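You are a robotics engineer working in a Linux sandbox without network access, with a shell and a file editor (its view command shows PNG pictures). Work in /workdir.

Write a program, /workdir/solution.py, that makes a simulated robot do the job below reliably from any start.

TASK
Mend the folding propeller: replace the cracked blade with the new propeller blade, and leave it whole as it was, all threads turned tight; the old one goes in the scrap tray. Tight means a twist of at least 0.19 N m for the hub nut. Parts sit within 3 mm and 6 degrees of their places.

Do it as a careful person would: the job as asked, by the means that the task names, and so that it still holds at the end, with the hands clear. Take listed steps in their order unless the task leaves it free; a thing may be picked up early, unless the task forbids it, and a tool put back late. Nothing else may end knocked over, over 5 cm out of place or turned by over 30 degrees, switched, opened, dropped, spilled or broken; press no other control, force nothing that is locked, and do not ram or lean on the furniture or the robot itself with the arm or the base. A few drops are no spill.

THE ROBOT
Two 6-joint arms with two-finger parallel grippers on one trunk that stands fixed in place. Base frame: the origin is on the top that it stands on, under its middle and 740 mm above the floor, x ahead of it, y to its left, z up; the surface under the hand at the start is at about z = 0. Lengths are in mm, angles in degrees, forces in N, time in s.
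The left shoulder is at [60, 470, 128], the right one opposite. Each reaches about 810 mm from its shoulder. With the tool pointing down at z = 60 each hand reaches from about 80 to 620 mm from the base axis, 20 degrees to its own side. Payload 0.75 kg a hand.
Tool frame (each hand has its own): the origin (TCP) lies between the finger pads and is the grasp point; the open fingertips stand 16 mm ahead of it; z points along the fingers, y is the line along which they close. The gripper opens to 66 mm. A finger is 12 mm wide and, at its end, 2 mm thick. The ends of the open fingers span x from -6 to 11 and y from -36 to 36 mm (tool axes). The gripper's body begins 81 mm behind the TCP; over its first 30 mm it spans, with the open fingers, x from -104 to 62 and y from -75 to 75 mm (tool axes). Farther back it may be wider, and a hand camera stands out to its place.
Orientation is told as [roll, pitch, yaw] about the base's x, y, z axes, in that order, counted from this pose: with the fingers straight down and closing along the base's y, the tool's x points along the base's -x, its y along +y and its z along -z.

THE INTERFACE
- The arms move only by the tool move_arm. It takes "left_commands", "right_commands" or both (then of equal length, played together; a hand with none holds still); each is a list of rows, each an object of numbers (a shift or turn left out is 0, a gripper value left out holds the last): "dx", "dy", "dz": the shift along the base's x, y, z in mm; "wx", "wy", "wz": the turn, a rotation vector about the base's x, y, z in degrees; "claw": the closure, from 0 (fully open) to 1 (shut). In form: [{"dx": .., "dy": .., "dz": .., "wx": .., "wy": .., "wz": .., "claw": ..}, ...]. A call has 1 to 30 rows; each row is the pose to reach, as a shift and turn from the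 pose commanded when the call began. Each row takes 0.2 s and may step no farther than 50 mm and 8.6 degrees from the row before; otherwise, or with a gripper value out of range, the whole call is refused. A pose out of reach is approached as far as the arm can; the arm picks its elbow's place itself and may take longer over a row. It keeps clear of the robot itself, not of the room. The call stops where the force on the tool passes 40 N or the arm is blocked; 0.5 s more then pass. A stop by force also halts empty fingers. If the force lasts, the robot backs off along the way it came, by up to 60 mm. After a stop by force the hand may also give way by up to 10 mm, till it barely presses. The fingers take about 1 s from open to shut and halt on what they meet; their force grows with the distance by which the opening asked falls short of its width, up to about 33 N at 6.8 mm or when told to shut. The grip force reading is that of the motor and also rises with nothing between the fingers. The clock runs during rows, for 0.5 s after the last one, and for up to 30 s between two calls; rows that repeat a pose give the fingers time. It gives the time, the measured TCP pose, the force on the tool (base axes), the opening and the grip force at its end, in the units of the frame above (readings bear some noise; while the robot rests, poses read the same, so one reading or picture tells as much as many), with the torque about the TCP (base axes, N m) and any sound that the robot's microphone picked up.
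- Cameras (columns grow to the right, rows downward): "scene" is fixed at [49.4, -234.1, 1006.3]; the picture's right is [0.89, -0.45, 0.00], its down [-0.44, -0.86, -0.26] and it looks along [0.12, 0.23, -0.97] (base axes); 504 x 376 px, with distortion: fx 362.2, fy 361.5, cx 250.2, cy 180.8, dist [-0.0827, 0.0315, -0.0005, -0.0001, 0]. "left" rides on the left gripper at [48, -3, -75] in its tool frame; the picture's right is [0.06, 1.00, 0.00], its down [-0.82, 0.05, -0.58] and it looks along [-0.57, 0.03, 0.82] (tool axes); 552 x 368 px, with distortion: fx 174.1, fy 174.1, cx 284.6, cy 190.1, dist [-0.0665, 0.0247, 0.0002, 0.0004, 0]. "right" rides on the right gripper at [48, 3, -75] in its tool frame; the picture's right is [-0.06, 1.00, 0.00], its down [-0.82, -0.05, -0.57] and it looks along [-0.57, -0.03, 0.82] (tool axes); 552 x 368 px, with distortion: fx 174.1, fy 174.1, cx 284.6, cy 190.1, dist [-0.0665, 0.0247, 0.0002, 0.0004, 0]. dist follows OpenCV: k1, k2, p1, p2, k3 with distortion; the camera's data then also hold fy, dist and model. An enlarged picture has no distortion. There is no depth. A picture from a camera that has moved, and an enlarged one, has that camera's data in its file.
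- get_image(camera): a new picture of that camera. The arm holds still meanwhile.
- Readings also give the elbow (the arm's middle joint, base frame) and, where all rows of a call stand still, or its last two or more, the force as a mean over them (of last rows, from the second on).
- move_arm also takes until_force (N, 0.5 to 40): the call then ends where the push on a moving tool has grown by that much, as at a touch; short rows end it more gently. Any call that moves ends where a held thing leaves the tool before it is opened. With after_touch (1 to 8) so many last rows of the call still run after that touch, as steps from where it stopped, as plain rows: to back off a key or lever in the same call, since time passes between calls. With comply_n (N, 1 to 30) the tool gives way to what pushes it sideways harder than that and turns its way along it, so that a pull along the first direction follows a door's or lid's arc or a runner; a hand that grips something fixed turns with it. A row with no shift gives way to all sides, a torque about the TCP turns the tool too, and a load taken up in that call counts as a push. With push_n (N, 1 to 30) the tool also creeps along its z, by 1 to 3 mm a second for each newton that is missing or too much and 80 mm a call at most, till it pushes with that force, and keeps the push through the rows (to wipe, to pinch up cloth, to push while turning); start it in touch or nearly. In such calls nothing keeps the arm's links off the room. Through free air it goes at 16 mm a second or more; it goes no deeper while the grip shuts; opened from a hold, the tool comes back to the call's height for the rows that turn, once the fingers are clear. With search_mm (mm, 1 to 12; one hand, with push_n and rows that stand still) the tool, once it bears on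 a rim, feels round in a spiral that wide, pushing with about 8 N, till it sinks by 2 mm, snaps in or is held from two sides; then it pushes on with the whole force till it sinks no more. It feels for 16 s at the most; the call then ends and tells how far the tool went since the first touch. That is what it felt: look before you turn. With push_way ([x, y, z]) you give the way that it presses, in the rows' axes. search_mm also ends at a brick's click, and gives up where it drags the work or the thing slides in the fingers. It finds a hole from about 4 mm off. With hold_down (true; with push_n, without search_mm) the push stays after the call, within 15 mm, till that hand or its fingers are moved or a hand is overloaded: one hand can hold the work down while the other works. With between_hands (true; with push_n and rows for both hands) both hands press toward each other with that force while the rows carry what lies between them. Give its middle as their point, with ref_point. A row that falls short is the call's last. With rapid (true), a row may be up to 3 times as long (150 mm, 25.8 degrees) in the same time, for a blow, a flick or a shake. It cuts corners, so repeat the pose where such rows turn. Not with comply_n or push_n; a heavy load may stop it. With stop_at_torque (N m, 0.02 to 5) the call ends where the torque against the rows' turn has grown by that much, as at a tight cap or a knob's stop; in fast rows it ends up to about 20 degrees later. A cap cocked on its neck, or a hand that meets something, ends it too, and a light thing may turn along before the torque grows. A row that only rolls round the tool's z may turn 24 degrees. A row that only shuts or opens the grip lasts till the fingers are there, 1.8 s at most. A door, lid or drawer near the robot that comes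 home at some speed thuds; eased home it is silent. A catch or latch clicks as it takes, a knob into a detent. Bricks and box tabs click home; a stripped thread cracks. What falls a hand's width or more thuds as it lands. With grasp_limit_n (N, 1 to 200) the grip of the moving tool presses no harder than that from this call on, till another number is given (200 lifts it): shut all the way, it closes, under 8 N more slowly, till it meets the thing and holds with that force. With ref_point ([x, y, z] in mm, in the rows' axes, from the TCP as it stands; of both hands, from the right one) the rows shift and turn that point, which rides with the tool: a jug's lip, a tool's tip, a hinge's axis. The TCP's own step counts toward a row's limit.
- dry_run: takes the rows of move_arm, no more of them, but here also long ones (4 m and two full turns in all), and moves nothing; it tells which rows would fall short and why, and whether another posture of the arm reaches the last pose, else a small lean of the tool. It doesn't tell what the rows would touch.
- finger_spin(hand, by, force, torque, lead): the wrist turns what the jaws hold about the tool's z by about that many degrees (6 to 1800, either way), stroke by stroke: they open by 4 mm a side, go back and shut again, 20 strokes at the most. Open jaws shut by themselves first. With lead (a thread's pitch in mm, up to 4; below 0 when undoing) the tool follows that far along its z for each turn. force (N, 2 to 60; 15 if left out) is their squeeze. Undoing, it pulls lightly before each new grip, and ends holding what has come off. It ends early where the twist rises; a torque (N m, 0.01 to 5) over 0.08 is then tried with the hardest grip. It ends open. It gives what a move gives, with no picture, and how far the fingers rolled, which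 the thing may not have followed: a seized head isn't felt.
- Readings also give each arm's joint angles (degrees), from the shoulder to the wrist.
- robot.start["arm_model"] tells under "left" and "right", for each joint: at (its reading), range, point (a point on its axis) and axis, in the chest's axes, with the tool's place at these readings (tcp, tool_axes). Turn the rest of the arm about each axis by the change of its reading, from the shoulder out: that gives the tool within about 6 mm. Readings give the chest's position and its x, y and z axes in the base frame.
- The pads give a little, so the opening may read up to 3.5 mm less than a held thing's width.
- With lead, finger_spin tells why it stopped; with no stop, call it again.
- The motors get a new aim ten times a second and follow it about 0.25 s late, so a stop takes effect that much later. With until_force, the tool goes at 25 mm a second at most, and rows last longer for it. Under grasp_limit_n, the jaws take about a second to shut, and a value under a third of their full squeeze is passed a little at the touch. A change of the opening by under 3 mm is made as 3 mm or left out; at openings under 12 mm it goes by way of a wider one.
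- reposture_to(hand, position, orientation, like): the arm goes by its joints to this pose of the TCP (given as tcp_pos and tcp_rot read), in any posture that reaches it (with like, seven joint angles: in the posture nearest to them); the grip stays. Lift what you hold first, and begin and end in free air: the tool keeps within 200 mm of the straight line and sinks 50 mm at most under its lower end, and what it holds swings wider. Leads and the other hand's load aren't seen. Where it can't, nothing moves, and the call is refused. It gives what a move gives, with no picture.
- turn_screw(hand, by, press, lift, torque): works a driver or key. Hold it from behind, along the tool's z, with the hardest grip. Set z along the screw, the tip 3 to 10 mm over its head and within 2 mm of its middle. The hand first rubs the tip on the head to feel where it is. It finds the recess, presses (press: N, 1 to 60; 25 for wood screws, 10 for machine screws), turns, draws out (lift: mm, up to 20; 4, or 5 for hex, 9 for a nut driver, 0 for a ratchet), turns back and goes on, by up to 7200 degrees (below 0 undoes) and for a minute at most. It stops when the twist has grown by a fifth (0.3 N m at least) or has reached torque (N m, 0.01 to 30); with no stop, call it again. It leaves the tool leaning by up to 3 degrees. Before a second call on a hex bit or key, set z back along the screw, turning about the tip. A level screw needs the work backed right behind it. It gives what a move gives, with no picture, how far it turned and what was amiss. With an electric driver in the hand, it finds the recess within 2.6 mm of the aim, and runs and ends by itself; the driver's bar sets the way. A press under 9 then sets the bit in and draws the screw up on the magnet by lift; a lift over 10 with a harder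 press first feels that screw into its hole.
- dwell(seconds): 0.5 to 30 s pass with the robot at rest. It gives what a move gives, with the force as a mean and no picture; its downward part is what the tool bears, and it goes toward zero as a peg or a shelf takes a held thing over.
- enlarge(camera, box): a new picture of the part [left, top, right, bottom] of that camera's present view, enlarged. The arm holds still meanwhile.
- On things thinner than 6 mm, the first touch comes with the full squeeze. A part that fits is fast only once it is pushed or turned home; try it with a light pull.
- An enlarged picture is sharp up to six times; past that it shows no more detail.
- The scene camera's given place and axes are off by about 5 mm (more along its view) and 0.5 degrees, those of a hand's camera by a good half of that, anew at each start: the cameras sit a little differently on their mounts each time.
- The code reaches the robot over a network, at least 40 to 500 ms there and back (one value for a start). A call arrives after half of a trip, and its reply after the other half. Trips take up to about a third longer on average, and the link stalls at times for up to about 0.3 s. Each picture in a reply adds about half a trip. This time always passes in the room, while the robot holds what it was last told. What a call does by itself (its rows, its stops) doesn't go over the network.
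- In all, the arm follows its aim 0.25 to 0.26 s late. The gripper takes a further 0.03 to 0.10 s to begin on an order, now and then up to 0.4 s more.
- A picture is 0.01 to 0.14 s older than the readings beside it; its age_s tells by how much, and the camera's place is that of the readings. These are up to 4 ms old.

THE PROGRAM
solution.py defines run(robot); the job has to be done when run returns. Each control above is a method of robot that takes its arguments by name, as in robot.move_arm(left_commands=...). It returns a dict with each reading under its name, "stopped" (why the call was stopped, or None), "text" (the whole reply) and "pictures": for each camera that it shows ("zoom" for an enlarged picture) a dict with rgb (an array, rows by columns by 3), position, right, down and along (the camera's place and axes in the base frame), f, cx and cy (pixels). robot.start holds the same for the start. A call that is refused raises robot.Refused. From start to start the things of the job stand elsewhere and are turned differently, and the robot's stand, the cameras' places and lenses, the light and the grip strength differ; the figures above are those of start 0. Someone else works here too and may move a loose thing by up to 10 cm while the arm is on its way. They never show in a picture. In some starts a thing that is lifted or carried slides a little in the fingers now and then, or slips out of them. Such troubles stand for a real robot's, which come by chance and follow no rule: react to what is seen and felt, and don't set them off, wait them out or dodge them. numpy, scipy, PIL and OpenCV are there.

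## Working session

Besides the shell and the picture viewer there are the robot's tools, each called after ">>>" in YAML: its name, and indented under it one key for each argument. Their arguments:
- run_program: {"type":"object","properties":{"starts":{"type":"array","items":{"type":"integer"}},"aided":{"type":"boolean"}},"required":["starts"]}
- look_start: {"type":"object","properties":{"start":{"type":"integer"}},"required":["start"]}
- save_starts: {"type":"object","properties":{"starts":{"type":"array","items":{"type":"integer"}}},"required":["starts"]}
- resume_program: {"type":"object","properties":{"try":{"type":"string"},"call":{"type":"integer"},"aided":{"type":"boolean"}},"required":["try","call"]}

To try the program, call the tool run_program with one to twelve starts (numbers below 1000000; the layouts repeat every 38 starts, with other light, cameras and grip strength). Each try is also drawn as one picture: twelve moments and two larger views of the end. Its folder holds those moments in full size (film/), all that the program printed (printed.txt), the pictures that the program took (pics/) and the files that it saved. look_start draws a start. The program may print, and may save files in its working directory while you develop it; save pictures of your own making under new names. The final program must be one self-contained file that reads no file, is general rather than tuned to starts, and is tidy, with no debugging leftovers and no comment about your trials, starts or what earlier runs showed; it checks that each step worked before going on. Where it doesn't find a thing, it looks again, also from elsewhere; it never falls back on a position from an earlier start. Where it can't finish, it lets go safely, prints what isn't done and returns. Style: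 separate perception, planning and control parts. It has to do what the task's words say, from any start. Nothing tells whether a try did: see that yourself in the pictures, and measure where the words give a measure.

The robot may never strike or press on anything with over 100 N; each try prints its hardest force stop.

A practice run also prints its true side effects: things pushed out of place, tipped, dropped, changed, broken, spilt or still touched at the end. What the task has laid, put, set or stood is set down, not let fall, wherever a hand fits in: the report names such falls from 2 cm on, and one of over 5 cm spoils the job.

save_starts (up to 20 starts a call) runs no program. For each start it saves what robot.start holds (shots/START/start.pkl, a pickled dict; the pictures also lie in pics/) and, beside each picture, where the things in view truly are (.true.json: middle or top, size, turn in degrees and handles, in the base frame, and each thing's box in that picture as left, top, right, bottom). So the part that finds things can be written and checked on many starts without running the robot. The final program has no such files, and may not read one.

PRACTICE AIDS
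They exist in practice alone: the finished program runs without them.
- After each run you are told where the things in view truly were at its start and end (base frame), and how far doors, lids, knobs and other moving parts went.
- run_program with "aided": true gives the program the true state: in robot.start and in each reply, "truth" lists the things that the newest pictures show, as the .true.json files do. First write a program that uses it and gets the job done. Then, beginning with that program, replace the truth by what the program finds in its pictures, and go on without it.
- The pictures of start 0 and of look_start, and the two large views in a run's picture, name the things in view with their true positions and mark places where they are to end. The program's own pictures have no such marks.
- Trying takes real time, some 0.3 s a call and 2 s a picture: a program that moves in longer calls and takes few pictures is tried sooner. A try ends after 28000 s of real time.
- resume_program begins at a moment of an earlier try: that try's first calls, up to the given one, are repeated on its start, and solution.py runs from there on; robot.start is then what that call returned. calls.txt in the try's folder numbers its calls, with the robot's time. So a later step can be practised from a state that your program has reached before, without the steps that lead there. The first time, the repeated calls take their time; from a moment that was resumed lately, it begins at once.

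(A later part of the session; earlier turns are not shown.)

```bash
cd /workdir/dev; cat p0*.py p1*.py p2*.py
```

```text
"""Mends the folding propeller.

The spinner, the hub nut and the clamp bar are taken off and set aside, the cracked blade is laid in the scrap
tray, the new blade goes on its pin, and the hub is built up again with the nut turned tight.

Perception fits the things' outlines to the pictures; the stand serves as the landmark by which each hand learns
where it truly is. Planning chooses hands, grips, ways and places. Control moves the arms, and checks each step by
sight and by feel. A step that fails is tried again from a fresh look.
"""

import copy
from collections import namedtuple
from contextlib import suppress
from itertools import product

import cv2
import numpy as np
from scipy.spatial.transform import Rotation

# ============================================================================
# Geometry. A pose is a 4 x 4 matrix; lengths are in mm, angles in degrees.
# ============================================================================

X, Y, Z = np.eye(3)
FINGERS_DOWN = np.diag([-1.0, 1.0, -1.0])


def turn(vector):
    return Rotation.from_rotvec(np.asarray(vector, float), degrees=True).as_matrix()


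def turn_vector(rotation):
    return Rotation.from_matrix(rotation).as_rotvec(degrees=True)


def pose(place=(0, 0, 0), rotation=None):
    out = np.eye(4)
    out[:3, 3] = place
    if rotation is not None:
        out[:3, :3] = rotation
    return out


def flat_pose(place, yaw=0.0):
    return pose(place, turn(yaw * Z))


def tool_pose(place, yaw=0.0):
    """The tool with its fingers straight down."""
    return pose(place, turn(yaw * Z) @ FINGERS_DOWN)


def inverse(p):
    return pose(-p[:3, :3].T @ p[:3, 3], p[:3, :3].T)


def carry(p, points):
    return np.asarray(points, float) @ p[:3, :3].T + p[:3, 3]


def shifted(p, shift):
    return pose(p[:3, 3] + shift, p[:3, :3])


def gap(goal, now):
    """Shift and turn that take one pose to the other, as six numbers."""
    return np.r_[goal[:3, 3] - now[:3, 3], turn_vector(goal[:3, :3] @ now[:3, :3].T)]


def stepped(p, step):
    return pose(p[:3, 3] + step[:3], turn(step[3:]) @ p[:3, :3])


def at_height(p, z):
    return shifted(p, (z - p[2, 3]) * Z)


def on_table(p):
    return flat_pose((p[0, 3], p[1, 3], 0), yaw_of(p))


def line_through(poses, shift, angle):
    """Poses on straight lines through the given ones, no more than this shift and this angle apart."""
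    line = [poses[0]]
    for last, goal in zip(poses, poses[1:]):
        step = gap(goal, last)
        count = int(np.ceil(max(norm(step[:3]) / shift, norm(step[3:]) / angle, 1e-6)))
        line += [stepped(last, step * k / count) for k in range(1, count + 1)]
    return line


def norm(vector):
    return float(np.linalg.norm(vector))


def unit(vectors):
    return vectors / np.maximum(np.linalg.norm(vectors, axis=-1, keepdims=True), 1e-9)


def wrap(angle, period=360.0):
    return (angle + period / 2) % period - period / 2


def bearing(vector):
    return float(np.degrees(np.arctan2(vector[1], vector[0])))


def yaw_of(p):
    return bearing(p[:3, 0])


def tilt_of(p):
    return float(np.degrees(np.arccos(np.clip(p[2, 2], -1, 1))))


# ============================================================================
# Perception: pictures, colours, and fitting a shape's outline to a picture
# ============================================================================

TABLE_COLOUR = np.array([122.0, 152.0, 132.0])


def ramp(value, low, high):
    return np.clip((value - low) / (high - low), 0, 1)


def chroma(rgb):
    logs = np.log(rgb + 6.0)
    return logs[..., 0] - logs[..., 1], logs[..., 2] - logs[..., 1]


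def colours(rgb):
    """How well each pixel matches each of the job's materials, from 0 to 1."""
    red, blue = chroma(rgb)
    light = rgb.max(-1)
    green = -red - blue
    bluish = ramp(blue - red, 0.45, 0.9) * ramp(blue, 0.05, 0.2)
    warm = ramp(-blue, 0.15, 0.3) * ramp(light, 60, 90)
    return {
        "table": ramp(green, 0.14, 0.24) * ramp(-red, 0.02, 0.1) * ramp(blue, 0.06, -0.02)
        * ramp(-blue, 0.5, 0.35) * ramp(light, 35, 55),
        "orange": warm * ramp(red, 0.28, 0.45) * ramp(red + blue, 0.55, 0.35),
        "wood": warm * ramp(red, 0.02, 0.1) * ramp(red, 0.45, 0.3) * ramp(-blue, 1.0, 0.75),
        "red": ramp(red, 0.45, 0.65) * ramp(red + blue, 0.35, 0.55) * ramp(light, 35, 55),
        "blue": bluish,
        "pale": ramp(np.hypot(red, blue), 0.3, 0.17) * ramp(green, 0.24, 0.14) * ramp(light, 75, 105),
        "dark": ramp(light, 100, 75) * (1 - bluish),
        "light": ramp(light, 85, 110),
    }


def camera_gain(picture):
    """The gains that take a camera's cast and exposure out, by the table top: the greenest large area in view."""
    few = cv2.blur(np.asarray(picture["rgb"], np.float32), (4, 4))[::4, ::4].reshape(-1, 3)
    red, blue = chroma(few)
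    green = np.where((np.abs(red - blue) < 0.6) & (few[:, 1] > 50), -red - blue, -1)
    return TABLE_COLOUR / np.median(few[np.abs(green - np.percentile(green, 92)) < 0.06], 0)


def balanced(rgb):
    """The picture with what is left of cast and shade taken out, where enough of the table top is in it."""
    rgb = rgb.astype(np.float32)
    few = rgb[::4, ::4].reshape(-1, 3)
    red, blue = chroma(few)
    top = (red < -0.1) & (red > -0.45) & (blue < -0.03) & (blue > -0.35) & (few[:, 1] > 70)
    if top.mean() < 0.03:
        return rgb
    gain = TABLE_COLOUR / np.median(few[top], 0)
    return rgb * (gain * np.clip(gain[1], 0.6, 1.4) / gain[1]).astype(np.float32)


class View:
    """One picture and its camera. 'camera' is the best known pose of that camera."""

    def __init__(self, picture, gain):
        axes = np.column_stack([picture["right"], picture["down"], picture["along"]])
        self.camera = pose(picture["position"], Rotation.from_matrix(axes).as_matrix())
        self.focal = np.array([picture["f"], picture.get("fy", picture["f"])], float)
        self.centre = np.array([picture["cx"], picture["cy"]], float)
        self.dist = np.array(picture.get("dist", np.zeros(5)), float)
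        self.image = cv2.GaussianBlur(balanced(np.asarray(picture["rgb"]) * gain), (0, 0), 0.6)
        self.size = np.array(self.image.shape[1::-1])
        self.hidden = np.zeros(self.image.shape[:2], np.uint8)

    def pixels(self, points):
        local = carry(inverse(self.camera), points)
        xy = local[..., :2] / np.maximum(local[..., 2:], 1.0)
        x, y = xy[..., 0], xy[..., 1]
        r2 = np.minimum(x * x + y * y, 4.0)
        k1, k2, p1, p2, k3 = self.dist
        radial = 1 + r2 * (k1 + r2 * (k2 + r2 * k3))
        bent = np.stack([x * radial + 2 * p1 * x * y + p2 * (r2 + 2 * x * x),
                         y * radial + p1 * (r2 + 2 * y * y) + 2 * p2 * x * y], -1)
        return bent * self.focal + self.centre

    def lookup(self, layer, pixels):
        flat = np.clip(pixels.reshape(-1, pixels.shape[-2], 2), -9, 9999).astype(np.float32)
        found = cv2.remap(layer, flat, None, cv2.INTER_LINEAR, borderMode=cv2.BORDER_REPLICATE)
        return found.reshape(pixels.shape[:-1] + layer.shape[2:])

    def shows(self, pixels):
        inside = np.all((pixels > 1) & (pixels < self.size - 2), -1)
        return inside & (self.lookup(self.hidden, pixels) == 0)

    def hide(self, pixels, margin=0):
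        """Marks the convex patch round these pixels as covered by something nearer."""
        patch = cv2.convexHull(np.clip(pixels, -9999, 9999).round().astype(np.int32))
        cv2.fillConvexPoly(self.hidden, patch, 255)
        if margin:
            cv2.polylines(self.hidden, [patch], True, 255, int(2 * margin) + 1)

    def within(self, frame):
        """This view with its camera told in another frame."""
        view = copy.copy(self)
        view.camera = inverse(frame) @ self.camera
        return view

    def without(self, points, margin=2.0):
        """This view with a convex body, and some millimetres round it, left out."""
        view = copy.copy(self)
        view.hidden = self.hidden.copy()
        view.hide(view.pixels(points), margin * view.scale(points.mean(0)))
        return view

    def scale(self, point):
        """Pixels to a millimetre at this point."""
        return self.focal[0] / max(carry(inverse(self.camera), point)[2], 40.0)


def ring(radius, z, centre=(0, 0), count=40):
    angle = np.arange(count) * 2 * np.pi / count
    return np.c_[centre[0] + radius * np.cos(angle), centre[1] + radius * np.sin(angle), np.full(count, z)]


def lathe(profile, centre=(0, 0)):
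    return np.vstack([ring(radius, z, centre) for radius, z in profile])


def slab(length, width, heights, corner=0.0):
    arc = np.linspace(0, np.pi / 2, 6 if corner else 1)
    return np.array([(sx * (length / 2 - corner) + corner * np.cos(t),
                      sy * (width / 2 - corner) + corner * np.sin(t), z)
                     for k, (sx, sy) in enumerate([(1, 1), (-1, 1), (-1, -1), (1, -1)])
                     for t in arc + k * np.pi / 2 for z in heights])


class Contour:
    """A line that parts one material (on its inner side) from others."""

    def __init__(self, vertices, inside, outside, step, keep=None, weight=1.0):
        self.vertices = np.asarray(vertices, float)
        self.inside, self.outside = inside.split(), outside.split()
        self.step, self.keep, self.weight = step, keep, weight
        self.place = pose()

    def at(self, place, weight=1.0):
        moved = copy.copy(self)
        moved.place, moved.weight = place @ self.place, self.weight * weight
        return moved

    def line(self, eye):
        return self.vertices

    def outline(self, eye):
        """Evenly spread points of the line as seen from eye, and its direction at each."""
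        line = self.line(carry(inverse(self.place), eye))
        legs = np.diff(line, axis=0)
        ends = np.r_[0, np.cumsum(np.linalg.norm(legs, axis=1))]
        marks = np.arange(self.step / 2, ends[-1], self.step)
        leg = np.searchsorted(ends, marks, "right") - 1
        ways = unit(legs)[leg]
        points = line[leg] + ways * (marks - ends[leg])[:, None]
        kept = self.keep(points) if self.keep else slice(None)
        return carry(self.place, points[kept]), ways[kept] @ self.place[:3, :3].T


class Solid(Contour):
    """The silhouette of a convex body."""

    def line(self, eye):
        rays = unit(self.vertices - eye)
        ahead = unit(rays.mean(0))
        for _ in range(40):
            widest = rays[np.argmin(rays @ ahead)]
            if widest @ ahead > 0.2:
                break
            ahead = unit(ahead + 0.2 * widest)
        side = unit(np.cross(ahead, X if abs(ahead[0]) < 0.8 else Y))
        flat = np.c_[rays @ side, rays @ np.cross(ahead, side)] / np.maximum(rays @ ahead, 0.01)[:, None]
        loop = cv2.convexHull((flat * 1000).astype(np.float32), returnPoints=False)[:, 0]
        return self.vertices[np.r_[loop, loop[0]]]


class Loft(Contour):
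    """The silhouette of a long body, given as cross-sections along its x."""

    def line(self, eye):
        rays, (dy, dz) = self.vertices - eye, -eye[1:]
        angle = np.arctan2(dy * rays[..., 2] - dz * rays[..., 1], dy * rays[..., 1] + dz * rays[..., 2])
        k = np.arange(len(rays))
        return np.vstack([self.vertices[k, angle.argmax(1)], self.vertices[k, angle.argmin(1)][::-1]])


def find_edges(view, contour, place, reach):
    """Looks across a contour, up to reach pixels to either side, for its change of material.

    Gives the contour's points in view, the pixels of the edges found, their normals and their weights."""
    points, ways = contour.outline(carry(inverse(place), view.camera[:3, 3]))
    at = view.pixels(carry(place, points))
    seen = view.shows(at) if len(at) else []
    if not np.any(seen):
        return np.zeros((0, 3)), np.zeros((0, 2)), np.zeros((0, 2)), np.zeros(0)
    points, at = points[seen], at[seen]
    way = unit(view.pixels(carry(place, points + 0.1 * ways[seen])) - at)
    normal = np.c_[way[:, 1], -way[:, 0]]
    steps = np.arange(-2 * round(reach) - 8, 2 * round(reach) + 9) / 2
    spots = at[:, None] + steps[None, :, None] * normal[:, None]
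    rgb = sum(view.lookup(view.image, spots + k * way[:, None]) for k in (-0.8, 0, 0.8)) / 3
    kinds, shown = colours(rgb), view.shows(spots)
    inner = np.max([kinds[k] for k in contour.inside], 0) * shown
    outer = np.max([kinds[k] for k in contour.outside], 0) * shown * (1 - inner)
    slope = np.linalg.norm(np.gradient(rgb, axis=1), axis=-1)
    middle = np.arange(8, len(steps) - 8)
    fits = (inner[:, middle - 3] + inner[:, middle - 5]) * (outer[:, middle + 3] + outer[:, middle + 5]) / 4
    best = (fits * slope[:, middle] * np.exp(-0.5 * (steps[middle] / reach) ** 2)).argmax(1)
    window = middle[best][:, None] + np.arange(-3, 4)
    peak = np.take_along_axis(slope, window, 1)
    sharp = peak[:, 3] / np.maximum(peak.max(1), 1e-6)
    weight = ramp(fits[np.arange(len(at)), best], 0.25, 0.6) * ramp(peak[:, 3], 1.5, 4) * ramp(sharp, 0.5, 0.8)
    peak = np.maximum(peak - 0.5 * peak.max(1, keepdims=True), 0) + 1e-9
    offset = (peak * steps[window]).sum(1) / peak.sum(1)
    return points, at + offset[:, None] * normal, normal, weight


Fit = namedtuple("Fit", "pose support count doubt")


def fit(views, shape, guess, spread, reach=6.0, start=None):
    """The pose near guess at which the shape's contours lie on the edges in the views.

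    spread: how far the guess may be off, in three shifts and three turns. reach: how far to look, in mm, at first
    from the pose start. The result also tells the share and number of points that met an edge, and the doubt
    left in the pose."""
    spread = np.asarray(spread, float)
    step = np.zeros(6) if start is None else gap(start, guess)
    for stage in (1.0, 0.7, 0.45, 0.25, 0.1, 0.0, 0.0):
        place, edges = stepped(guess, step), []
        for view in views:
            width = float(np.clip(reach * stage * view.scale(place[:3, 3]), 2.0, 30.0))
            found = [find_edges(view, contour, place, width) for contour in shape]
            trust = np.concatenate([np.full(len(f[0]), c.weight) for c, f in zip(shape, found)])
            noise = max(0.3 + view.focal[0] / 3000, width / 6)
            edges.append((view, noise, trust, *map(np.concatenate, zip(*found))))
        weight = np.concatenate([e[-1] for e in edges])
        trust = np.concatenate([e[2] for e in edges])

        def misses(trial):
            moved = stepped(guess, trial)
            return np.concatenate([((view.pixels(carry(moved, points)) - spots) * normals).sum(1) / noise
                                   for view, noise, _, points, spots, normals, _ in edges])

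        for _ in range(4):
            miss = misses(step)
            slopes = np.array([(misses(step + 0.01 * axis) - miss) / 0.01 for axis in np.eye(6)]).T
            share = 0.25 * weight * trust / (1 + miss ** 2)
            stiffness = slopes.T @ (slopes * share[:, None]) + np.diag(spread ** -2.0)
            step = step - np.linalg.solve(stiffness, slopes.T @ (share * miss) + step / spread ** 2)
    met = int(np.sum((weight > 0.3) & (np.abs(misses(step)) < 2.5)))
    return Fit(stepped(guess, step), met / max(len(weight), 1), met, np.sqrt(np.diag(np.linalg.inv(stiffness))))


def top_view(view, z, middle, radius, cell):
    """The colours on the level z round a point as maps (rows along x), and the cells' places."""
    offsets = np.arange(-round(radius / cell), round(radius / cell) + 1) * cell
    xs, ys = np.meshgrid(middle[0] + offsets, middle[1] + offsets, indexing="ij")
    points = np.stack([xs, ys, np.full_like(xs, z)], -1)
    spots = view.pixels(points)
    local = carry(inverse(view.camera), points)
    shown = view.shows(spots) & (local[..., 2] > 0.45 * np.linalg.norm(local, axis=-1))
    maps = {k: v * shown for k, v in colours(view.lookup(view.image, spots)).items()}
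    return {**maps, "shown": shown}, points


def stencils(outlines, yaws, half, cell):
    """A footprint drawn on a map's grid, once for each yaw."""
    for yaw in yaws:
        inside = np.zeros((2 * half + 1,) * 2, np.uint8)
        for outline in outlines:
            corners = carry(flat_pose((0, 0, 0), yaw), outline)[:, 1::-1] / cell + half
            cv2.fillPoly(inside, [np.round(corners * 16).astype(np.int32)], 1, shift=4)
        yield inside


def search(view, material, ground, outlines, z, middle, radius, yaws, cell=2.5, allowed=None):
    """The three best level poses, with their scores, at which a footprint is of a material and has ground round it.

    A part of the footprint may be out of view or behind something dark, such as an arm. allowed(points) tells
    where the thing can be."""
    half = int(max(np.linalg.norm(o[:, :2], axis=1).max() for o in outlines) / cell) + 6
    maps, points = top_view(view, z, middle, radius + half * cell, cell)
    paint, floor = (np.max([maps[k] for k in kinds.split()], 0) for kinds in (material, ground))
    clear = np.max([maps["shown"] - maps["dark"], paint, floor], 0)

    def share(layer, patch):
        patch = (patch / patch.sum()).astype(np.float32)
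        met, seen = (cv2.matchTemplate(m.astype(np.float32), patch, cv2.TM_CCORR) for m in (layer, clear))
        return met / (0.3 + 0.7 * np.maximum(seen, 0.4))

    scores = np.array([share(paint, inside) * share(floor, cv2.dilate(inside, disc(5)) - cv2.dilate(inside, disc(2)))
                       for inside in stencils(outlines, yaws, half, cell)])
    if allowed:
        scores *= allowed(points[half:-half, half:-half])
    found = []
    for _ in range(3):
        k, row, column = np.unravel_index(scores.argmax(), scores.shape)
        found.append((float(scores[k, row, column]), flat_pose(points[row + half, column + half], yaws[k])))
        near = max(half // 3, 4)
        scores[:, max(row - near, 0):row + near + 1, max(column - near, 0):column + near + 1] = -1
    return found


def disc(radius):
    return cv2.getStructuringElement(cv2.MORPH_ELLIPSE, (2 * radius + 1,) * 2)


# ============================================================================
# Perception: the shapes of the things. The stand's origin is on the table under
# the shaft, its y along the blades; a part's origin is under its middle (a
# blade's under its hole), with x along the part.
# ============================================================================

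PIN_OFFSET, PIN_TOP, SHAFT_TOP = 26.0, 60.0, 86.0
BLADE_SEAT, BAR_SEAT, NUT_SEAT = 45.0, 53.0, 62.0
THREAD_START, THREAD_PITCH = 69.1, 1.25
REST_HEIGHT, TRAY_FLOOR, TRAY_RIM = 24.0, 4.0, 28.0
BLADE_MIDDLE, BLADE_LENGTH, ROOT_MIDDLE = 77.0, 164.0, 4 * Z

BLADE_SECTIONS = [(12, 8.4, 8), (20, 8.7, 8), (28, 10.9, 6), (38, 14.2, 3), (50, 16.8, 1.4), (62, 18.2, 1.2),
                  (74, 18.9, 1), (86, 17.9, 1), (100, 16.8, 1), (115, 14.6, 1), (130, 12.6, 1), (142, 10.1, 0.8),
                  (152, 7.7, 0.6), (159, 4.8, 0.5), (163.5, 1.4, 0.5)]
WING_BODY = np.array([[(x, -half, 0), (x, half, 0), (x, half, top), (x, -half, top)]
                      for x, half, top in BLADE_SECTIONS])
ROOT_BODY = lathe([(10.45, 0), (10.45, 8)])
BAR_BODY = slab(73.6, 24, (0, 9), 6.0)
NUT_BODY = lathe([(13, 0), (13, 14.5)])
SPINNER_BODY = lathe([(17.97, 0), (17.97, 25.5), (17.3, 29.4), (15.4, 33.4), (13.1, 37), (11, 40), (8, 42.5), (1, 46)])
TRAY_BODY = slab(230, 100, (0, TRAY_RIM), 6.0)
TRAY_WALLS = [wall * side for wall in (slab(230, 4, [TRAY_RIM]) + 48 * Y, slab(4, 100, [TRAY_RIM]) + 113 * X)
              for side in (1, (-1, -1, 1))]
STAND_BODY = slab(80, 390, (0, 55))
STAND_BLOCKS = [slab(80, 300, [7]), ring(31, BLADE_SEAT), ring(4, SHAFT_TOP)]
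STAND_BLOCKS += [block * side for block in (slab(48, 20, [BLADE_SEAT]) + 131 * Y, ring(3, PIN_TOP) + PIN_OFFSET * Y)
                 for side in (1, (1, -1, 1))]
BLADE_FOOTPRINT = np.vstack([WING_BODY[:, 0], WING_BODY[::-1, 1], ring(10.45, 0, count=12)[2:11]])

ANYTHING = "table pale wood red dark blue orange"


def other_than(material):
    return ANYTHING.replace(material, "")


WING = [Loft(WING_BODY, "orange", other_than("orange"), 2.0)]
BLADE = WING + [Solid(ROOT_BODY, "orange", other_than("orange"), 0.6, keep=lambda p: p[:, 0] < 6)]
INVERTED_BLADE = [contour.at(pose(2 * ROOT_MIDDLE, turn(180 * X))) for contour in BLADE]
BAR = [Solid(BAR_BODY, "blue", other_than("blue"), 1.0)]
KNURL = np.array([ring(12.15 if k % 2 else 13.05, 14.1, count=48)[k % 48] for k in range(48, -1, -1)])
NUT = [Contour(KNURL, "pale", other_than("pale"), 0.62),
       Solid(ring(4.25, 14.5), other_than("pale"), "pale", 0.7)]
NUT_FROM_SIDE = [Solid(lathe([(12.8, 4), (12.8, 14.5)]), "pale", other_than("pale"), 0.7),
                 Solid(lathe([(7.8, 0), (7.8, 4)]), "pale", other_than("pale"), 0.7, keep=lambda p: p[:, 2] < 3.5)]
SPINNER = [Solid(SPINNER_BODY, "pale", other_than("pale"), 1.0)]
TRAY = [Solid(TRAY_BODY, "red", "table pale", 3.0)]

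PLATE = [Solid(slab(79.7, 300, [6.6]), "pale", "table", 3.0)]
MOTOR = [Solid(lathe([(30.8, 28), (30.8, 36)]), "dark", "pale table", 1.5, keep=lambda p: abs(p[:, 0]) > 17)]
MOTOR += [Solid(carry(flat_pose((0, 0, 39), angle), slab(10, 6, [0]) + 21 * X), "orange", "dark", 1.2,
                keep=lambda p: abs(p[:, 0]) > 16) for angle in (15, 45, 135, 165, 195, 225, 315, 345)]

BLADE_SEATS = [flat_pose((0, side * PIN_OFFSET, BLADE_SEAT), side * 90) for side in (1, -1)]
STAND = PLATE + MOTOR + [WING[0].at(seat, 0.25) for seat in BLADE_SEATS]

# A finger's silhouette, in the tool's frame with the jaws shut.
FINGER_EDGE = np.array([(11.8, 13.65, -4), (9.0, 1.4, 16), (9.0, 0, 16), (-1.2, 0, 16), (-8.45, 2.0, -4)])
PAD, FINGERTIP = np.array([3.5, 0.0, 14.0]), np.array([4.0, 0.0, 16.0])


def finger_edges(opening):
    edge = FINGER_EDGE + opening / 2 * Y
    return edge[::-1], edge * (1, -1, 1)


class Part:
    """A loose part: how it looks, how it is gripped, and where it was last known to be.

    bodies are convex and together cover it; it is found by its footprint at the height 'sight'. It looks the
    same after a turn by 'period' (0: any turn). It goes onto a pin or shaft that ends at the height 'tip'; its
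    hole meets that end with its underside at the height 'mouth'. 'toppled' is how it lies on its side."""

    def __init__(self, name, material, shape, bodies, footprint, sight, period, width, grip,
                 tip=SHAFT_TOP, recess=0.0, toppled=None):
        self.name, self.material, self.shape, self.bodies = name, material, shape, bodies
        self.footprint, self.sight, self.period, self.toppled = footprint, sight, period, toppled
        self.width, self.grip, self.tip, self.mouth = width, np.array(grip, float), tip, tip - recess
        self.points, self.is_blade = np.vstack(bodies), shape is BLADE
        self.seat = self.pose = None
        self.mounted = self.lost = self.fallen = False

    @property
    def inverted(self):
        return self.shape is INVERTED_BLADE

    def on_side(self, place):
        return tilt_of(place) > 50

    def fit(self, views, guess, spread, reach):
        """Fits the part's shape to the views. A round part keeps the guess's turn about its axis."""
        if self.period:
            return fit(views, self.shape, guess, spread, reach)
        if self.shape is not NUT:
            best = fit(views, self.shape, guess, spread, reach)
        elif unit(carry(inverse(guess), views[0].camera[:3, 3]))[2] < 0.5:
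            best = fit(views, NUT_FROM_SIDE, guess, spread, reach)
        else:
            best = max((fit(views, NUT, guess @ flat_pose((0, 0, 0), twist), [*spread[:5], 4], reach)
                        for twist in (0, 5, 10)), key=lambda found: found.count)
        return best._replace(pose=best.pose @ flat_pose((0, 0, 0), -yaw_of(inverse(guess) @ best.pose)))


def blade(name):
    bodies = [ROOT_BODY, WING_BODY[:3].reshape(-1, 3), WING_BODY[2:].reshape(-1, 3)]
    return Part(name, "orange", BLADE, bodies, BLADE_FOOTPRINT, 3, 360, 18.0, (20.5, 0, 17.5), PIN_TOP)


def hub_parts():
    return (Part("clamp bar", "blue", BAR, [BAR_BODY], slab(74, 24, [0], 6), 8, 180, 24.0, (3, 0, 18),
                 toppled=pose(12 * Z, turn(90 * X)) @ pose(-4.5 * Z)),
            Part("hub nut", "pale", NUT, [NUT_BODY], ring(12, 0), 14, 0, 25.5, (1, 0, 19.5),
                 toppled=pose(13 * Z, turn(90 * Y)) @ pose(-7.25 * Z)),
            Part("spinner", "pale", SPINNER, [SPINNER_BODY], ring(19, 0), 24, 0, 36.0, (2.5, 0, 26), recess=18,
                 toppled=pose(18.4 * Z, turn(114 * Y)) @ pose(-23 * Z)))
```

```bash
cd /workdir/dev; cat p3*.py p4*.py
```

```text
# ============================================================================
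# Perception: finding things
# ============================================================================

WORK_AREA, TRAY_AREA = ((230.0, 0.0), 480.0), ((230.0, 0.0), 560.0)


def find_stand(view, middle, radius, yaws):
    """The stand's pose, found by the blades on it and borne out by its own edges; None if it is not seen."""
    footprints = [carry(seat, BLADE_FOOTPRINT) for seat in BLADE_SEATS]
    guesses = search(view, "orange", "pale table blue dark red", footprints, BLADE_SEAT, middle, radius, yaws)
    found = max((fit([view], STAND, on_table(guess), [15, 15, 3, 1, 1, 4], 14) for _, guess in guesses),
                key=lambda found: found.count)
    log('find stand', [round(g[0], 2) for g in guesses], six(found.pose), found.support, found.count)  #DBG
    return on_table(found.pose) if found.count > 240 else None


def sightings(view, part, middle, radius, allowed, fallen):
    """The fits of a part to a view, near a point. A part that has fallen may lie on anything, and anyhow."""
    levels, ground = [TRAY_FLOOR, REST_HEIGHT] if part.is_blade else [0.0], "table wood red"
    if fallen:
        levels, ground = [TRAY_FLOOR, REST_HEIGHT, BLADE_SEAT] if part.period else [2.0], other_than(part.material)
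    yaws, cell = np.arange(0, part.period or 1, 4.0), 2.5 if part.period else 1.5
    guesses = [(score, shifted(place, -part.sight * Z)) for z in levels
               for score, place in search(view, part.material, ground, [part.footprint], z + part.sight,
                                          middle, radius, yaws, cell, allowed)]
    guesses.sort(key=lambda guess: -guess[0])
    log('find', part.name, [round(g[0], 2) for g in guesses])  #DBG
    guesses = [guess for score, guess in guesses[:4] if score > max(0.3, 0.75 * guesses[0][0])]
    if part.is_blade:
        guesses += [guess @ flat_pose((2 * BLADE_MIDDLE, 0, 0), 180) for guess in guesses]
    fits = [part.fit([view], guess, [8, 8, 4, 1, 1, 5], 8) for guess in guesses]
    if fallen and not any(found.support > 0.88 for found in fits):
        fits += [part.fit([view], guess, [10, 10, 15 if part.period else 3, 10, 15, 6], 12) for guess in guesses]
    if fallen and part.toppled is not None:
        fits += [part.fit([view], on_table(guess) @ flat_pose((0, 0, 0), yaw) @ part.toppled, [8, 8, 2, 2, 2, 20], 8)
                 for guess in guesses for yaw in ([0] if part.period else range(0, 360, 45))]
    for f in fits: f.support > 0.35 and log('   fit', six(f.pose), tilt_of(f.pose), f.support, f.count)  #DBG
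    return [found for found in fits if found.support > (0.4 if part.period else 0.62)]


def find_in_fingers(views, part, held):
    """A held part's pose in the tool's frame, or None. A turn in the fingers counts only where it is plainly seen."""
    found = part.fit(views, held, [3, 1, 3, 1, 4 if part.period else 1.5, 1], 5)
    if found.doubt[4] > max(0.45, abs(gap(found.pose, held)[4]) / 5):
        log('   unsure', gap(found.pose, held), found.support, found.doubt[4])  #DBG
        found = part.fit(views, held, [3, 1, 3, 0.3, 0.3, 0.3], 5)
    if found.support < 0.3:
        swung = [pose(PAD, turn(angle * Y)) @ pose(-PAD) @ held for angle in range(-48, 49, 12)]
        turned = max((part.fit(views, guess, [4, 1, 4, 2, 6, 3], 7) for guess in swung), key=lambda found: found.count)
        log('   swung', six(turned.pose), turned.support, turned.count, turned.doubt, 'was', found.support, found.count)  #DBG
        if turned.support > 0.45 and turned.count > 2 * found.count:
            found = turned
    log('load', part.name, six(found.pose), gap(found.pose, held), found.support, found.count, found.doubt); keep('load', views[-1], (part.shape, found.pose)); truth(part.name)  #DBG
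    return found.pose if found.support > 0.2 else None


def find_tray(view, middle, radius):
    """The scrap tray's pose, with x along it; None unless a side and an end of it are seen."""
    cell, half, yaws = 4.0, 33, np.arange(0, 180, 3.0)
    maps, points = top_view(view, TRAY_RIM - 4, middle, radius + half * cell, cell)
    evidence = (maps["red"] - maps["table"]).astype(np.float32)
    scores = np.array([cv2.matchTemplate(evidence, inside.astype(np.float32), cv2.TM_CCORR) / inside.sum()
                       for inside in stencils([slab(230, 100, [0])], yaws, half, cell)])
    k, row, column = np.unravel_index(scores.argmax(), scores.shape)
    guess = on_table(flat_pose(points[row + half, column + half], yaws[k]))
    found = fit([view], TRAY, guess, [10, 10, 2, 1, 1, 4], 14)
    log('tray', scores.max(), six(guess), six(found.pose), found.support, found.count, found.doubt); keep('tray', view, (TRAY, found.pose))  #DBG
    if scores.max() < 0.15 or found.support < 0.4 or found.doubt[:2].max() > 4:
        return None
    return on_table(found.pose)


def blemish(view, place):
    """The share of a blade's outer half that is not plain orange; None if too little of it is in view."""
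    spots = np.array([(x, y, 1) for x in np.arange(70, 150, 0.5)
                      for y in np.linspace(-0.7, 0.7, 25) * np.interp(x, *np.array(BLADE_SECTIONS).T[:2])])
    pixels = view.pixels(carry(place, spots))
    rgb = view.lookup(view.image, pixels)
    kinds = colours(rgb)
    seen = view.shows(pixels) & (kinds["dark"] < 0.5)
    if seen.mean() < 0.6:
        return None
    red = chroma(rgb[seen])[0]
    return float(np.mean(red < 0.72 * np.median(red)))


def wing_lies_at(view, place):
    """Whether a blade's wing points the way of this pose, and is not swung about its pin."""
    found = fit([view], WING, place, [1, 1, 2, 1, 2, 4], 8)
    log('wing', gap(found.pose, place), found.support, found.count); keep('wing', view, (WING, found.pose))  #DBG
    return found.support > 0.15 and abs(gap(found.pose, place)[5]) < 4


def uprightness(views, place):
    """From the side, a blade's wing is level with its root's underside: above 0 if that is so, below if upside down."""
    upright, flipped = (fit(views, shape, place, [8, 8, 8, 6, 6, 5], 12) for shape in (BLADE, INVERTED_BLADE))
    log('uprightness', upright.support, upright.count, flipped.support, flipped.count); keep('side', views[-1], (BLADE, upright.pose) if upright.count > flipped.count else (INVERTED_BLADE, flipped.pose)); truth('propeller')  #DBG
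    return (upright.count - flipped.count) / max(upright.count, flipped.count, 100)


class Room:
    """A map of the table: where it is bare, and where something tall may stand."""

    CELL = 5.0

    def __init__(self, views, stand, columns):
        layers, points = zip(*[top_view(view, 0, *WORK_AREA, self.CELL) for view in views])
        self.corner, self.columns = points[0][0, 0, :2], columns

        def seen(kinds):
            found = np.max([maps[kind] for maps in layers for kind in kinds.split()], 0) > 0.4
            return cv2.morphologyEx(found.astype(np.uint8), cv2.MORPH_CLOSE, disc(1))

        on_stand = np.all(np.abs(carry(inverse(stand), points[0])[..., :2]) < STAND_BODY.max(0)[:2], -1)
        low = cv2.morphologyEx(seen("table red wood orange") | on_stand, cv2.MORPH_OPEN, disc(3))
        self.bare, self.depth = (cv2.distanceTransform(layer, cv2.DIST_L2, 5) * self.CELL
                                 for layer in (seen("table") & ~on_stand, 1 - low))

    def cells(self, points):
        return np.round((points[..., :2] - self.corner) / self.CELL).astype(int)

    def lookup(self, layer, points):
        cells = np.clip(self.cells(points), 0, len(layer) - 1)
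        return layer[cells[..., 0], cells[..., 1]]

    def space(self, points):
        """How far the table is bare round each point."""
        return self.lookup(self.bare, points)

    def is_low(self, points):
        return self.lookup(self.depth, points) < 10

    def relief(self, bodies):
        """A map of how high these convex bodies reach."""
        layer = np.zeros_like(self.bare)
        for body in sorted(bodies, key=lambda body: body[:, 2].max()):
            cv2.fillConvexPoly(layer, cv2.convexHull(self.cells(body)[:, ::-1].astype(np.int32)), body[:, 2].max())
        return layer

    def clash(self, relief, points):
        """How deep the points reach into the things of a relief."""
        tops = self.lookup(relief, points)
        return float(np.max(np.where(tops > 0, np.maximum(tops - points[..., 2], 0), 0)))

    def into_robot(self, points, wide=False):
        """How deep the points reach into the robot's own columns, or into a wide berth round them."""
        return max(0.0, *(radius + wide * berth - np.linalg.norm(points[..., :2] - middle[:2], axis=-1).min()
                          for middle, radius, berth in self.columns))

    def intrusion(self, points):
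        """How deep the points reach into the robot's own columns, or over things that may be tall."""
        depth = self.lookup(self.depth, points) - 0.25 * points[..., 2]
        return float(max(depth.max(), 2 * self.into_robot(points, wide=True)))


class Bench:
    """What is known of the table and of the things on it."""

    def __init__(self):
        self.stand = self.tray = self.room = None
        self.good, self.cracked, self.new = map(blade, ("good blade", "cracked blade", "new blade"))
        self.bar, self.nut, self.spinner = hub_parts()
        self.parts = self.good, self.cracked, self.new, self.bar, self.nut, self.spinner

    def mount(self, part, height=None):
        """Notes that a part is on its pin or shaft: seated, or else at this height."""
        part.pose = self.stand @ (part.seat if height is None else at_height(part.seat, height))
        part.mounted = True

    def landmarks(self):
        """The stand's shape, with the parts that are on it."""
        return PLATE + MOTOR + [part.shape[0].at(inverse(self.stand) @ part.pose, 0.25) for part in self.parts
                                if part.mounted and part.period]

    def others(self, part):
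        return [other for other in self.parts if other is not part and other.pose is not None]

    def space(self, points, part):
        """How far it is from each point to the nearest thing on the table, this part aside."""
        space = self.room.space(points)
        for other in self.others(part):
            spans = points[:, None, :2] - carry(other.pose, other.footprint)[:, :2]
            space = np.minimum(space, np.linalg.norm(spans, axis=-1).min(1))
        return space

    def relief(self, part):
        """A map of how high the job's things reach, this part aside."""
        things = [(self.stand, STAND_BLOCKS)] + [(other.pose, other.bodies) for other in self.others(part)]
        if self.tray is not None:
            things.append((self.tray, TRAY_WALLS))
        return self.room.relief([carry(place, body) for place, bodies in things for body in bodies])

    def without_its_like(self, view, part):
        for other in self.others(part):
            if other.material == part.material:
                view = view.without(carry(other.pose, other.points), 4)
        return view

    def find(self, view, part, middle, radius, fallen=False):
        """A part's pose in a view, leaving out the things that it could be mixed up with."""
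        view = self.without_its_like(view, part)
        if not fallen:
            view = view.without(carry(self.stand, STAND_BODY), 0)
        elif part.material == "pale":
            view = view.without(carry(self.stand, STAND_BLOCKS[0]), 2)
        fits = sightings(view, part, middle, radius, None if part.is_blade else self.room.is_low, fallen)
        if not fits:
            keep('find', view); truth(part.name.split()[-1])  #DBG
            return None
        relief = self.relief(part)

        def rating(found):
            points = carry(found.pose, part.points)
            flat = part.period and not part.on_side(found.pose)
            underside = carry(found.pose, part.footprint)[:, 2].mean() if flat else points[:, 2].min()
            afloat = fallen and underside > self.room.lookup(relief, points).max() + 6
            return found.support ** 2 * found.count * (0.4 if afloat else 1.0)

        keep('find', view, (part.shape, max(fits, key=rating).pose)); truth(part.name.split()[-1])  #DBG
        return max(fits, key=rating).pose


def in_tray(tray, place):
    """Whether a blade at this pose lies within the tray's walls."""
    inside = np.abs(carry(inverse(tray) @ place, BLADE_FOOTPRINT)).max(0)
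    return bool(np.all(inside < TRAY_BODY.max(0)))

# ============================================================================
# Control: the arms
# ============================================================================

JOINT_PLAY = np.array([0.17, 1.1, 0.5, 0.17, 0.3, 0.27])
JOINT_SAG = np.array([0.0, -1.1, -0.4, 0.0, 0.0, 0.0])
JOINT_ERROR = np.array([1.0, 1.5, 1.5, 3.0, 3.0, 3.0])
STRAIGHT_ELBOW, BENT_ELBOW, EASY_BENDS = 13.0, 50.0, (10.0, 80.0, 0.0, 90.0)
FULL_OPENING, BEARING_FORCE = 66.0, 14.0
ROW_KEYS = ("dx", "dy", "dz", "wx", "wy", "wz")
ROW_SHIFT, ROW_TURN, ROW_COUNT = 49.0, 8.5, 30


class Trouble(Exception):
    """A step did not work."""


class Chain:
    """An arm's kinematics, from the robot's own description."""

    def __init__(self, model, chest):
        self.used = [k for k, axis in enumerate(model["axis"]) if norm(axis) > 0.5]
        self.at = np.array(model["at"])[self.used]
        self.low, self.high = np.array(model["range"], float)[self.used].T
        self.low[2] = STRAIGHT_ELBOW
        self.points = np.array(model["point"])[self.used] + chest
        self.axes = unit(np.array(model["axis"])[self.used])
        axes = Rotation.from_matrix(np.array(model["tool_axes"]).T).as_matrix()
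        self.tool = pose(np.array(model["tcp"]) + chest, axes)
        self.shoulder = self.points[1]

    def forward(self, joints):
        """The tool's pose and its change for one degree of each joint."""
        link, points, axes = np.eye(4), [], []
        for point, axis, rotation in zip(self.points, self.axes, turn(self.axes * (joints - self.at)[:, None])):
            points.append(carry(link, point))
            axes.append(link[:3, :3] @ axis)
            link = link @ pose(point - rotation @ point, rotation)
        tool, axes = link @ self.tool, np.array(axes)
        return tool, np.vstack([np.radians(np.cross(axes, tool[:3, 3] - points).T), axes.T])

    def solve(self, goal, joints):
        """The joint angles for a pose, from a nearby posture; None where it is out of reach."""
        for _ in range(40):
            joints = np.clip(joints, self.low, self.high)
            tool, slopes = self.forward(joints)
            miss = gap(goal, tool)
            if norm(miss) < 0.003:
                return joints
            step = np.linalg.solve(slopes.T @ slopes + 1e-4 * np.eye(6), slopes.T @ miss)
            joints = joints + step / max(1.0, np.abs(step).max() / 15)
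        return None

    def reach(self, goal):
        """The joint angles for a pose, wherever the arm is now; None where it is out of reach."""
        swing = wrap(bearing(goal[:3, 3] - self.shoulder) - bearing(self.tool[:3, 3] - self.shoulder))
        twist = wrap(yaw_of(goal) - yaw_of(self.tool) - swing)
        return self.solve(goal, wrap(np.r_[self.at[0] + swing * self.axes[0, 2], EASY_BENDS,
                                           self.at[5] + twist * self.axes[5, 2]]))


class Link:
    """The robot and its newest readings."""

    def __init__(self, robot):
        self.robot, self.readings = robot, robot.start
        self.gains = {camera: camera_gain(picture) for camera, picture in robot.start["pictures"].items()}

    def call(self, name, **arguments):
        try:
            reply = getattr(self.robot, name)(**arguments)
        except self.robot.Refused as refusal:
            raise Trouble(f"{name} was refused: {refusal}") from refusal
        if "left_tcp_pos" in reply:
            self.readings = reply
        return reply

    def look(self, camera):
        return View(self.call("get_image", camera=camera)["pictures"][camera], self.gains[camera])

    def look_closer(self, camera, wide, points):
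        """An enlarged view of the part of a wide view that holds these points."""
        spots = wide.pixels(np.asarray(points, float))
        low, high = spots.min(0), spots.max(0)
        half = wide.size / 2 * np.clip(((high - low) / wide.size).max(), 1 / 6, 0.9)
        middle = np.clip((low + high) / 2, half, wide.size - half)
        box = [int(v) for v in (*(middle - half), *(middle + half))]
        view = View(self.call("enlarge", camera=camera, box=box)["pictures"]["zoom"], self.gains[camera])
        view.camera = wide.camera
        return view


class Arm:
    """Moves one hand by its true pose, allowing for the joints' play and for the errors of their readings."""

    def __init__(self, link, side):
        self.link, self.side = link, side
        self.sign = 1 if side == "left" else -1
        self.chain = Chain(link.readings["arm_model"][side], np.array(link.readings["chest position"]))
        self.sag, self.joint_error, self.tool_error = JOINT_SAG, np.zeros(6), np.zeros(6)
        self.aim, self.mount, self.balked = None, None, []

    def reading(self, name):
        return self.link.readings[f"{self.side}_{name}"]

    @property
    def read_pose(self):
        rotation = Rotation.from_euler("xyz", self.reading("tcp_rot"), degrees=True).as_matrix()
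        return pose(self.reading("tcp_pos"), rotation @ FINGERS_DOWN)

    @property
    def joints(self):
        rough = np.array(self.reading("joint angles"))[self.chain.used]
        fine = self.chain.solve(self.read_pose, rough)
        return rough if fine is None else fine

    @property
    def pose(self):
        return stepped(self.chain.forward(self.joints + self.joint_error)[0], self.tool_error)

    @property
    def opening(self):
        return self.reading("gripper_width")

    def bears(self):
        """Whether the tool presses down on something, harder than the joints' friction accounts for."""
        return self.reading("force")[2] > BEARING_FORCE

    def has_balked_at(self, tool):
        """Whether the robot has kept this arm back from its own body near this pose."""
        return any(norm(gap(tool, other)[:2]) < 40 and norm(gap(tool, other)[3:]) < 30 for other in self.balked)

    def set_true_pose(self, true):
        """Takes a measured pose of the tool as the truth, and puts the readings' error down to the joints."""
        joints = self.joints
        tool, slopes = self.chain.forward(joints)
        scale = np.array([2.0, 2.0, 2.0, 0.3, 0.3, 0.3])
        slopes = slopes / scale[:, None]
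        self.joint_error = np.linalg.solve(slopes.T @ slopes + np.diag(JOINT_ERROR ** -2.0),
                                           slopes.T @ (gap(true, tool) / scale))
        self.tool_error = gap(true, self.chain.forward(joints + self.joint_error)[0])

    def joints_along(self, poses):
        """The joint readings at which the tool is truly at these poses."""
        joints, path = self.joints + self.joint_error, []
        for goal in poses:
            joints = self.chain.solve(stepped(goal, -self.tool_error), joints)
            if joints is None:
                raise Trouble(f"the {self.side} hand cannot reach {np.round(goal[:3, 3])}")
            path.append(joints - self.joint_error)
        return path

    def anchor(self):
        """Commands outright the aim that keeps the hand where it is, so that the aim is known from here on.

        An arm that is stretched nearly straight is bent first, since it could not be steered from there."""
        joints, posture = self.joints + self.sag, np.array(self.reading("joint angles"))
        if joints[2] < STRAIGHT_ELBOW + 6:
            joints = joints + (BENT_ELBOW - joints[2]) * np.array([0, -0.56, 1, 0, -0.44, 0])
        self.aim, posture[self.chain.used] = self.chain.forward(joints)[0], joints
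        angles = Rotation.from_matrix(self.aim[:3, :3] @ FINGERS_DOWN).as_euler("xyz", degrees=True)
        self.link.call("reposture_to", hand=self.side, position=self.aim[:3, 3].tolist(),
                       orientation=angles.tolist(), like=posture.tolist())

    def row(self, aim, opening=None):
        row = dict(zip(ROW_KEYS, map(float, gap(aim, self.aim))))
        return row if opening is None else {**row, "claw": float(1 - min(opening / FULL_OPENING, 1))}

    def send(self, aims, openings=None, **options):
        """Commands these poses, and these openings of the jaws, one a row."""
        rows = [self.row(*step) for step in zip(aims, openings or [None] * len(aims))]
        reply = self.link.call("move_arm", **{f"{self.side}_commands": rows}, **options)
        if "robot's body" in reply["text"]:
            self.balked.append(self.pose)
        if reply["stopped"] or "out of reach" in reply["text"]:
            self.anchor()
            raise Trouble(f"the {self.side} arm did not get there: {reply['stopped'] or 'out of reach'}")
        self.aim = aims[-1]

    def play(self, path, free=True):
        """Follows a path of joint readings. Each joint's aim leads it by its play, in the way it has to go.

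        A free move, one that touches nothing, also shows how far the joints sag under their aims."""
        start = previous = self.joints
        aimed = self.chain.solve(self.aim, start)
        lead, aims = np.zeros(6) if aimed is None else aimed - start - self.sag, []
        for joints in path:
            limit = np.maximum(JOINT_PLAY, np.abs(lead) * (lead * (joints - previous) >= 0))
            lead = np.clip(lead + (joints - previous) * JOINT_PLAY / 0.04, -limit, limit)
            aims.append(self.chain.forward(joints + self.sag + lead)[0])
            previous = joints
        aims = line_through([self.aim, *aims], ROW_SHIFT, ROW_TURN)[1:]
        for piece in np.array_split(aims, int(np.ceil(len(aims) / ROW_COUNT))):
            self.send(piece)
        if free:
            now = self.joints
            lead = lead + previous - now
            slid = (np.abs(now - start) > 0.25) & (np.abs(previous - start) > 0.1) & (lead * (now - start) > 0)
            limit = JOINT_PLAY * np.where(slid, 1.15, 2.0)
            sag = self.sag + lead - np.clip(lead, -limit, limit)
            if np.abs(sag - JOINT_SAG).max() > 3:
                self.anchor()
                raise Trouble(f"the {self.side} arm is held back")
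            self.sag = sag

    def move(self, *goals, pace=25.0, free=True):
        """Goes through the poses in straight lines, at pace mm a row, and eases into the last one."""
        poses = line_through([self.pose, *goals], pace, min(6.0, pace / 2))
        poses.insert(-1, stepped(poses[-1], gap(poses[-2], poses[-1]) / 4))
        self.play(self.joints_along(poses[1:]), free)

    def settle(self, goal, within=0.6, point=(0, 0, 16), angle=0.6, tries=6):
        """Nudges the joints till a point of the tool is where the goal has it. Tells whether it got there."""
        point = pose(point)
        allowed = np.array([within, within, 1.5 * within, angle, angle, angle])
        for attempt in range(tries + 1):
            now = self.pose
            miss = gap(goal @ point, now @ point) / allowed
            if max(norm(miss[:2]), abs(miss[2]), norm(miss[3:5]), abs(miss[5])) < 1:
                return True
            if attempt == tries or (self.bears() and miss[2] < 0.5):
                return False
            joints = self.joints
            slopes = self.chain.forward(joints + self.joint_error)[1]
            slopes[:3] += np.radians(np.cross(slopes[3:].T, now[:3, :3] @ point[:3, 3]).T)
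            self.play([joints + fewest_joints(slopes / allowed[:, None], miss)])

    def touch_down(self, goal, beyond=4.0):
        """Sinks from just above a pose till the tool bears on something. Gives the pose that it then aims for."""
        for height in np.arange(12, -beyond - 1, -2.0):
            pressing = shifted(goal, height * Z)
            self.move(pressing, pace=2, free=False)
            st(self, f'press {height}')  #DBG
            if self.bears():
                break
        return pressing

    def slack_aim(self, goal=None):
        """The aim that lies in the middle of the joints' play, with the tool at the goal or where it is."""
        joints = self.joints if goal is None else self.joints_along([goal])[0]
        return self.chain.forward(joints + self.sag)[0]

    def open_to(self, opening):
        self.send([self.aim], [opening])

    def shut(self, force=200):
        self.send([self.aim] * 2, [0.0] * 2, grasp_limit_n=force)

    def look(self):
        view = self.link.look(self.side)
        if self.mount is None:
            self.mount = inverse(self.read_pose) @ view.camera
        view.camera = self.pose @ self.mount
        return view

    def hide_fingers(self, view):
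        for edge in finger_edges(max(self.opening, 0.0)):
            spots = view.pixels(carry(view.camera @ inverse(self.mount), edge))
            far = [spots[k] + 900 * unit(spots[k] - spots[j]) for k, j in ((0, 1), (-1, -2))]
            view.hide(np.vstack([spots, far]), margin=1 + view.focal[0] / 300)

    def fit_fingers(self):
        """Where the fingers seem to be in the hand's own view, which tells how the camera sits on the hand."""
        wide, edges = self.look(), finger_edges(self.opening)
        views = [wide, self.link.look_closer(self.side, wide, carry(self.pose, np.vstack(edges)))]
        views, shape = [view.within(self.pose) for view in views], [Contour(e, "dark", "light", 0.7) for e in edges]
        fits = [fit(views, shape, pose(), [4, 4, 4, 0.3, 0.3, 0.3], 8, start=pose((0, y, z)))
                for y, z in ((0, 0), *product((-4, 4), (-6, 6)))]
        found = max(fits, key=lambda found: found.support); log('mount', gap(found.pose, pose()), found.support, found.count); keep('mount', views[1], (shape, found.pose))  #DBG
        return max(fits, key=lambda found: found.support)


def fewest_joints(slopes, miss):
    """A joint step that takes most of the miss away and stirs as few joints as it can: each may stick or jump."""
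    scatter = np.sum((slopes * np.array([0.07, 0.15, 0.13, 0.07, 0.09, 0.09])) ** 2, 0)
    best_cost, best = np.inf, None
    for choice in range(1, 64):
        used = [k for k in range(6) if choice >> k & 1]
        step = np.zeros(6)
        step[used] = np.linalg.lstsq(slopes[:, used], miss, rcond=None)[0]
        cost = norm(slopes @ step - miss) ** 2 + 0.5 * scatter[used].sum() + 0.02 * norm(step) ** 2
        if cost < best_cost:
            best_cost, best = cost, step
    return best
```

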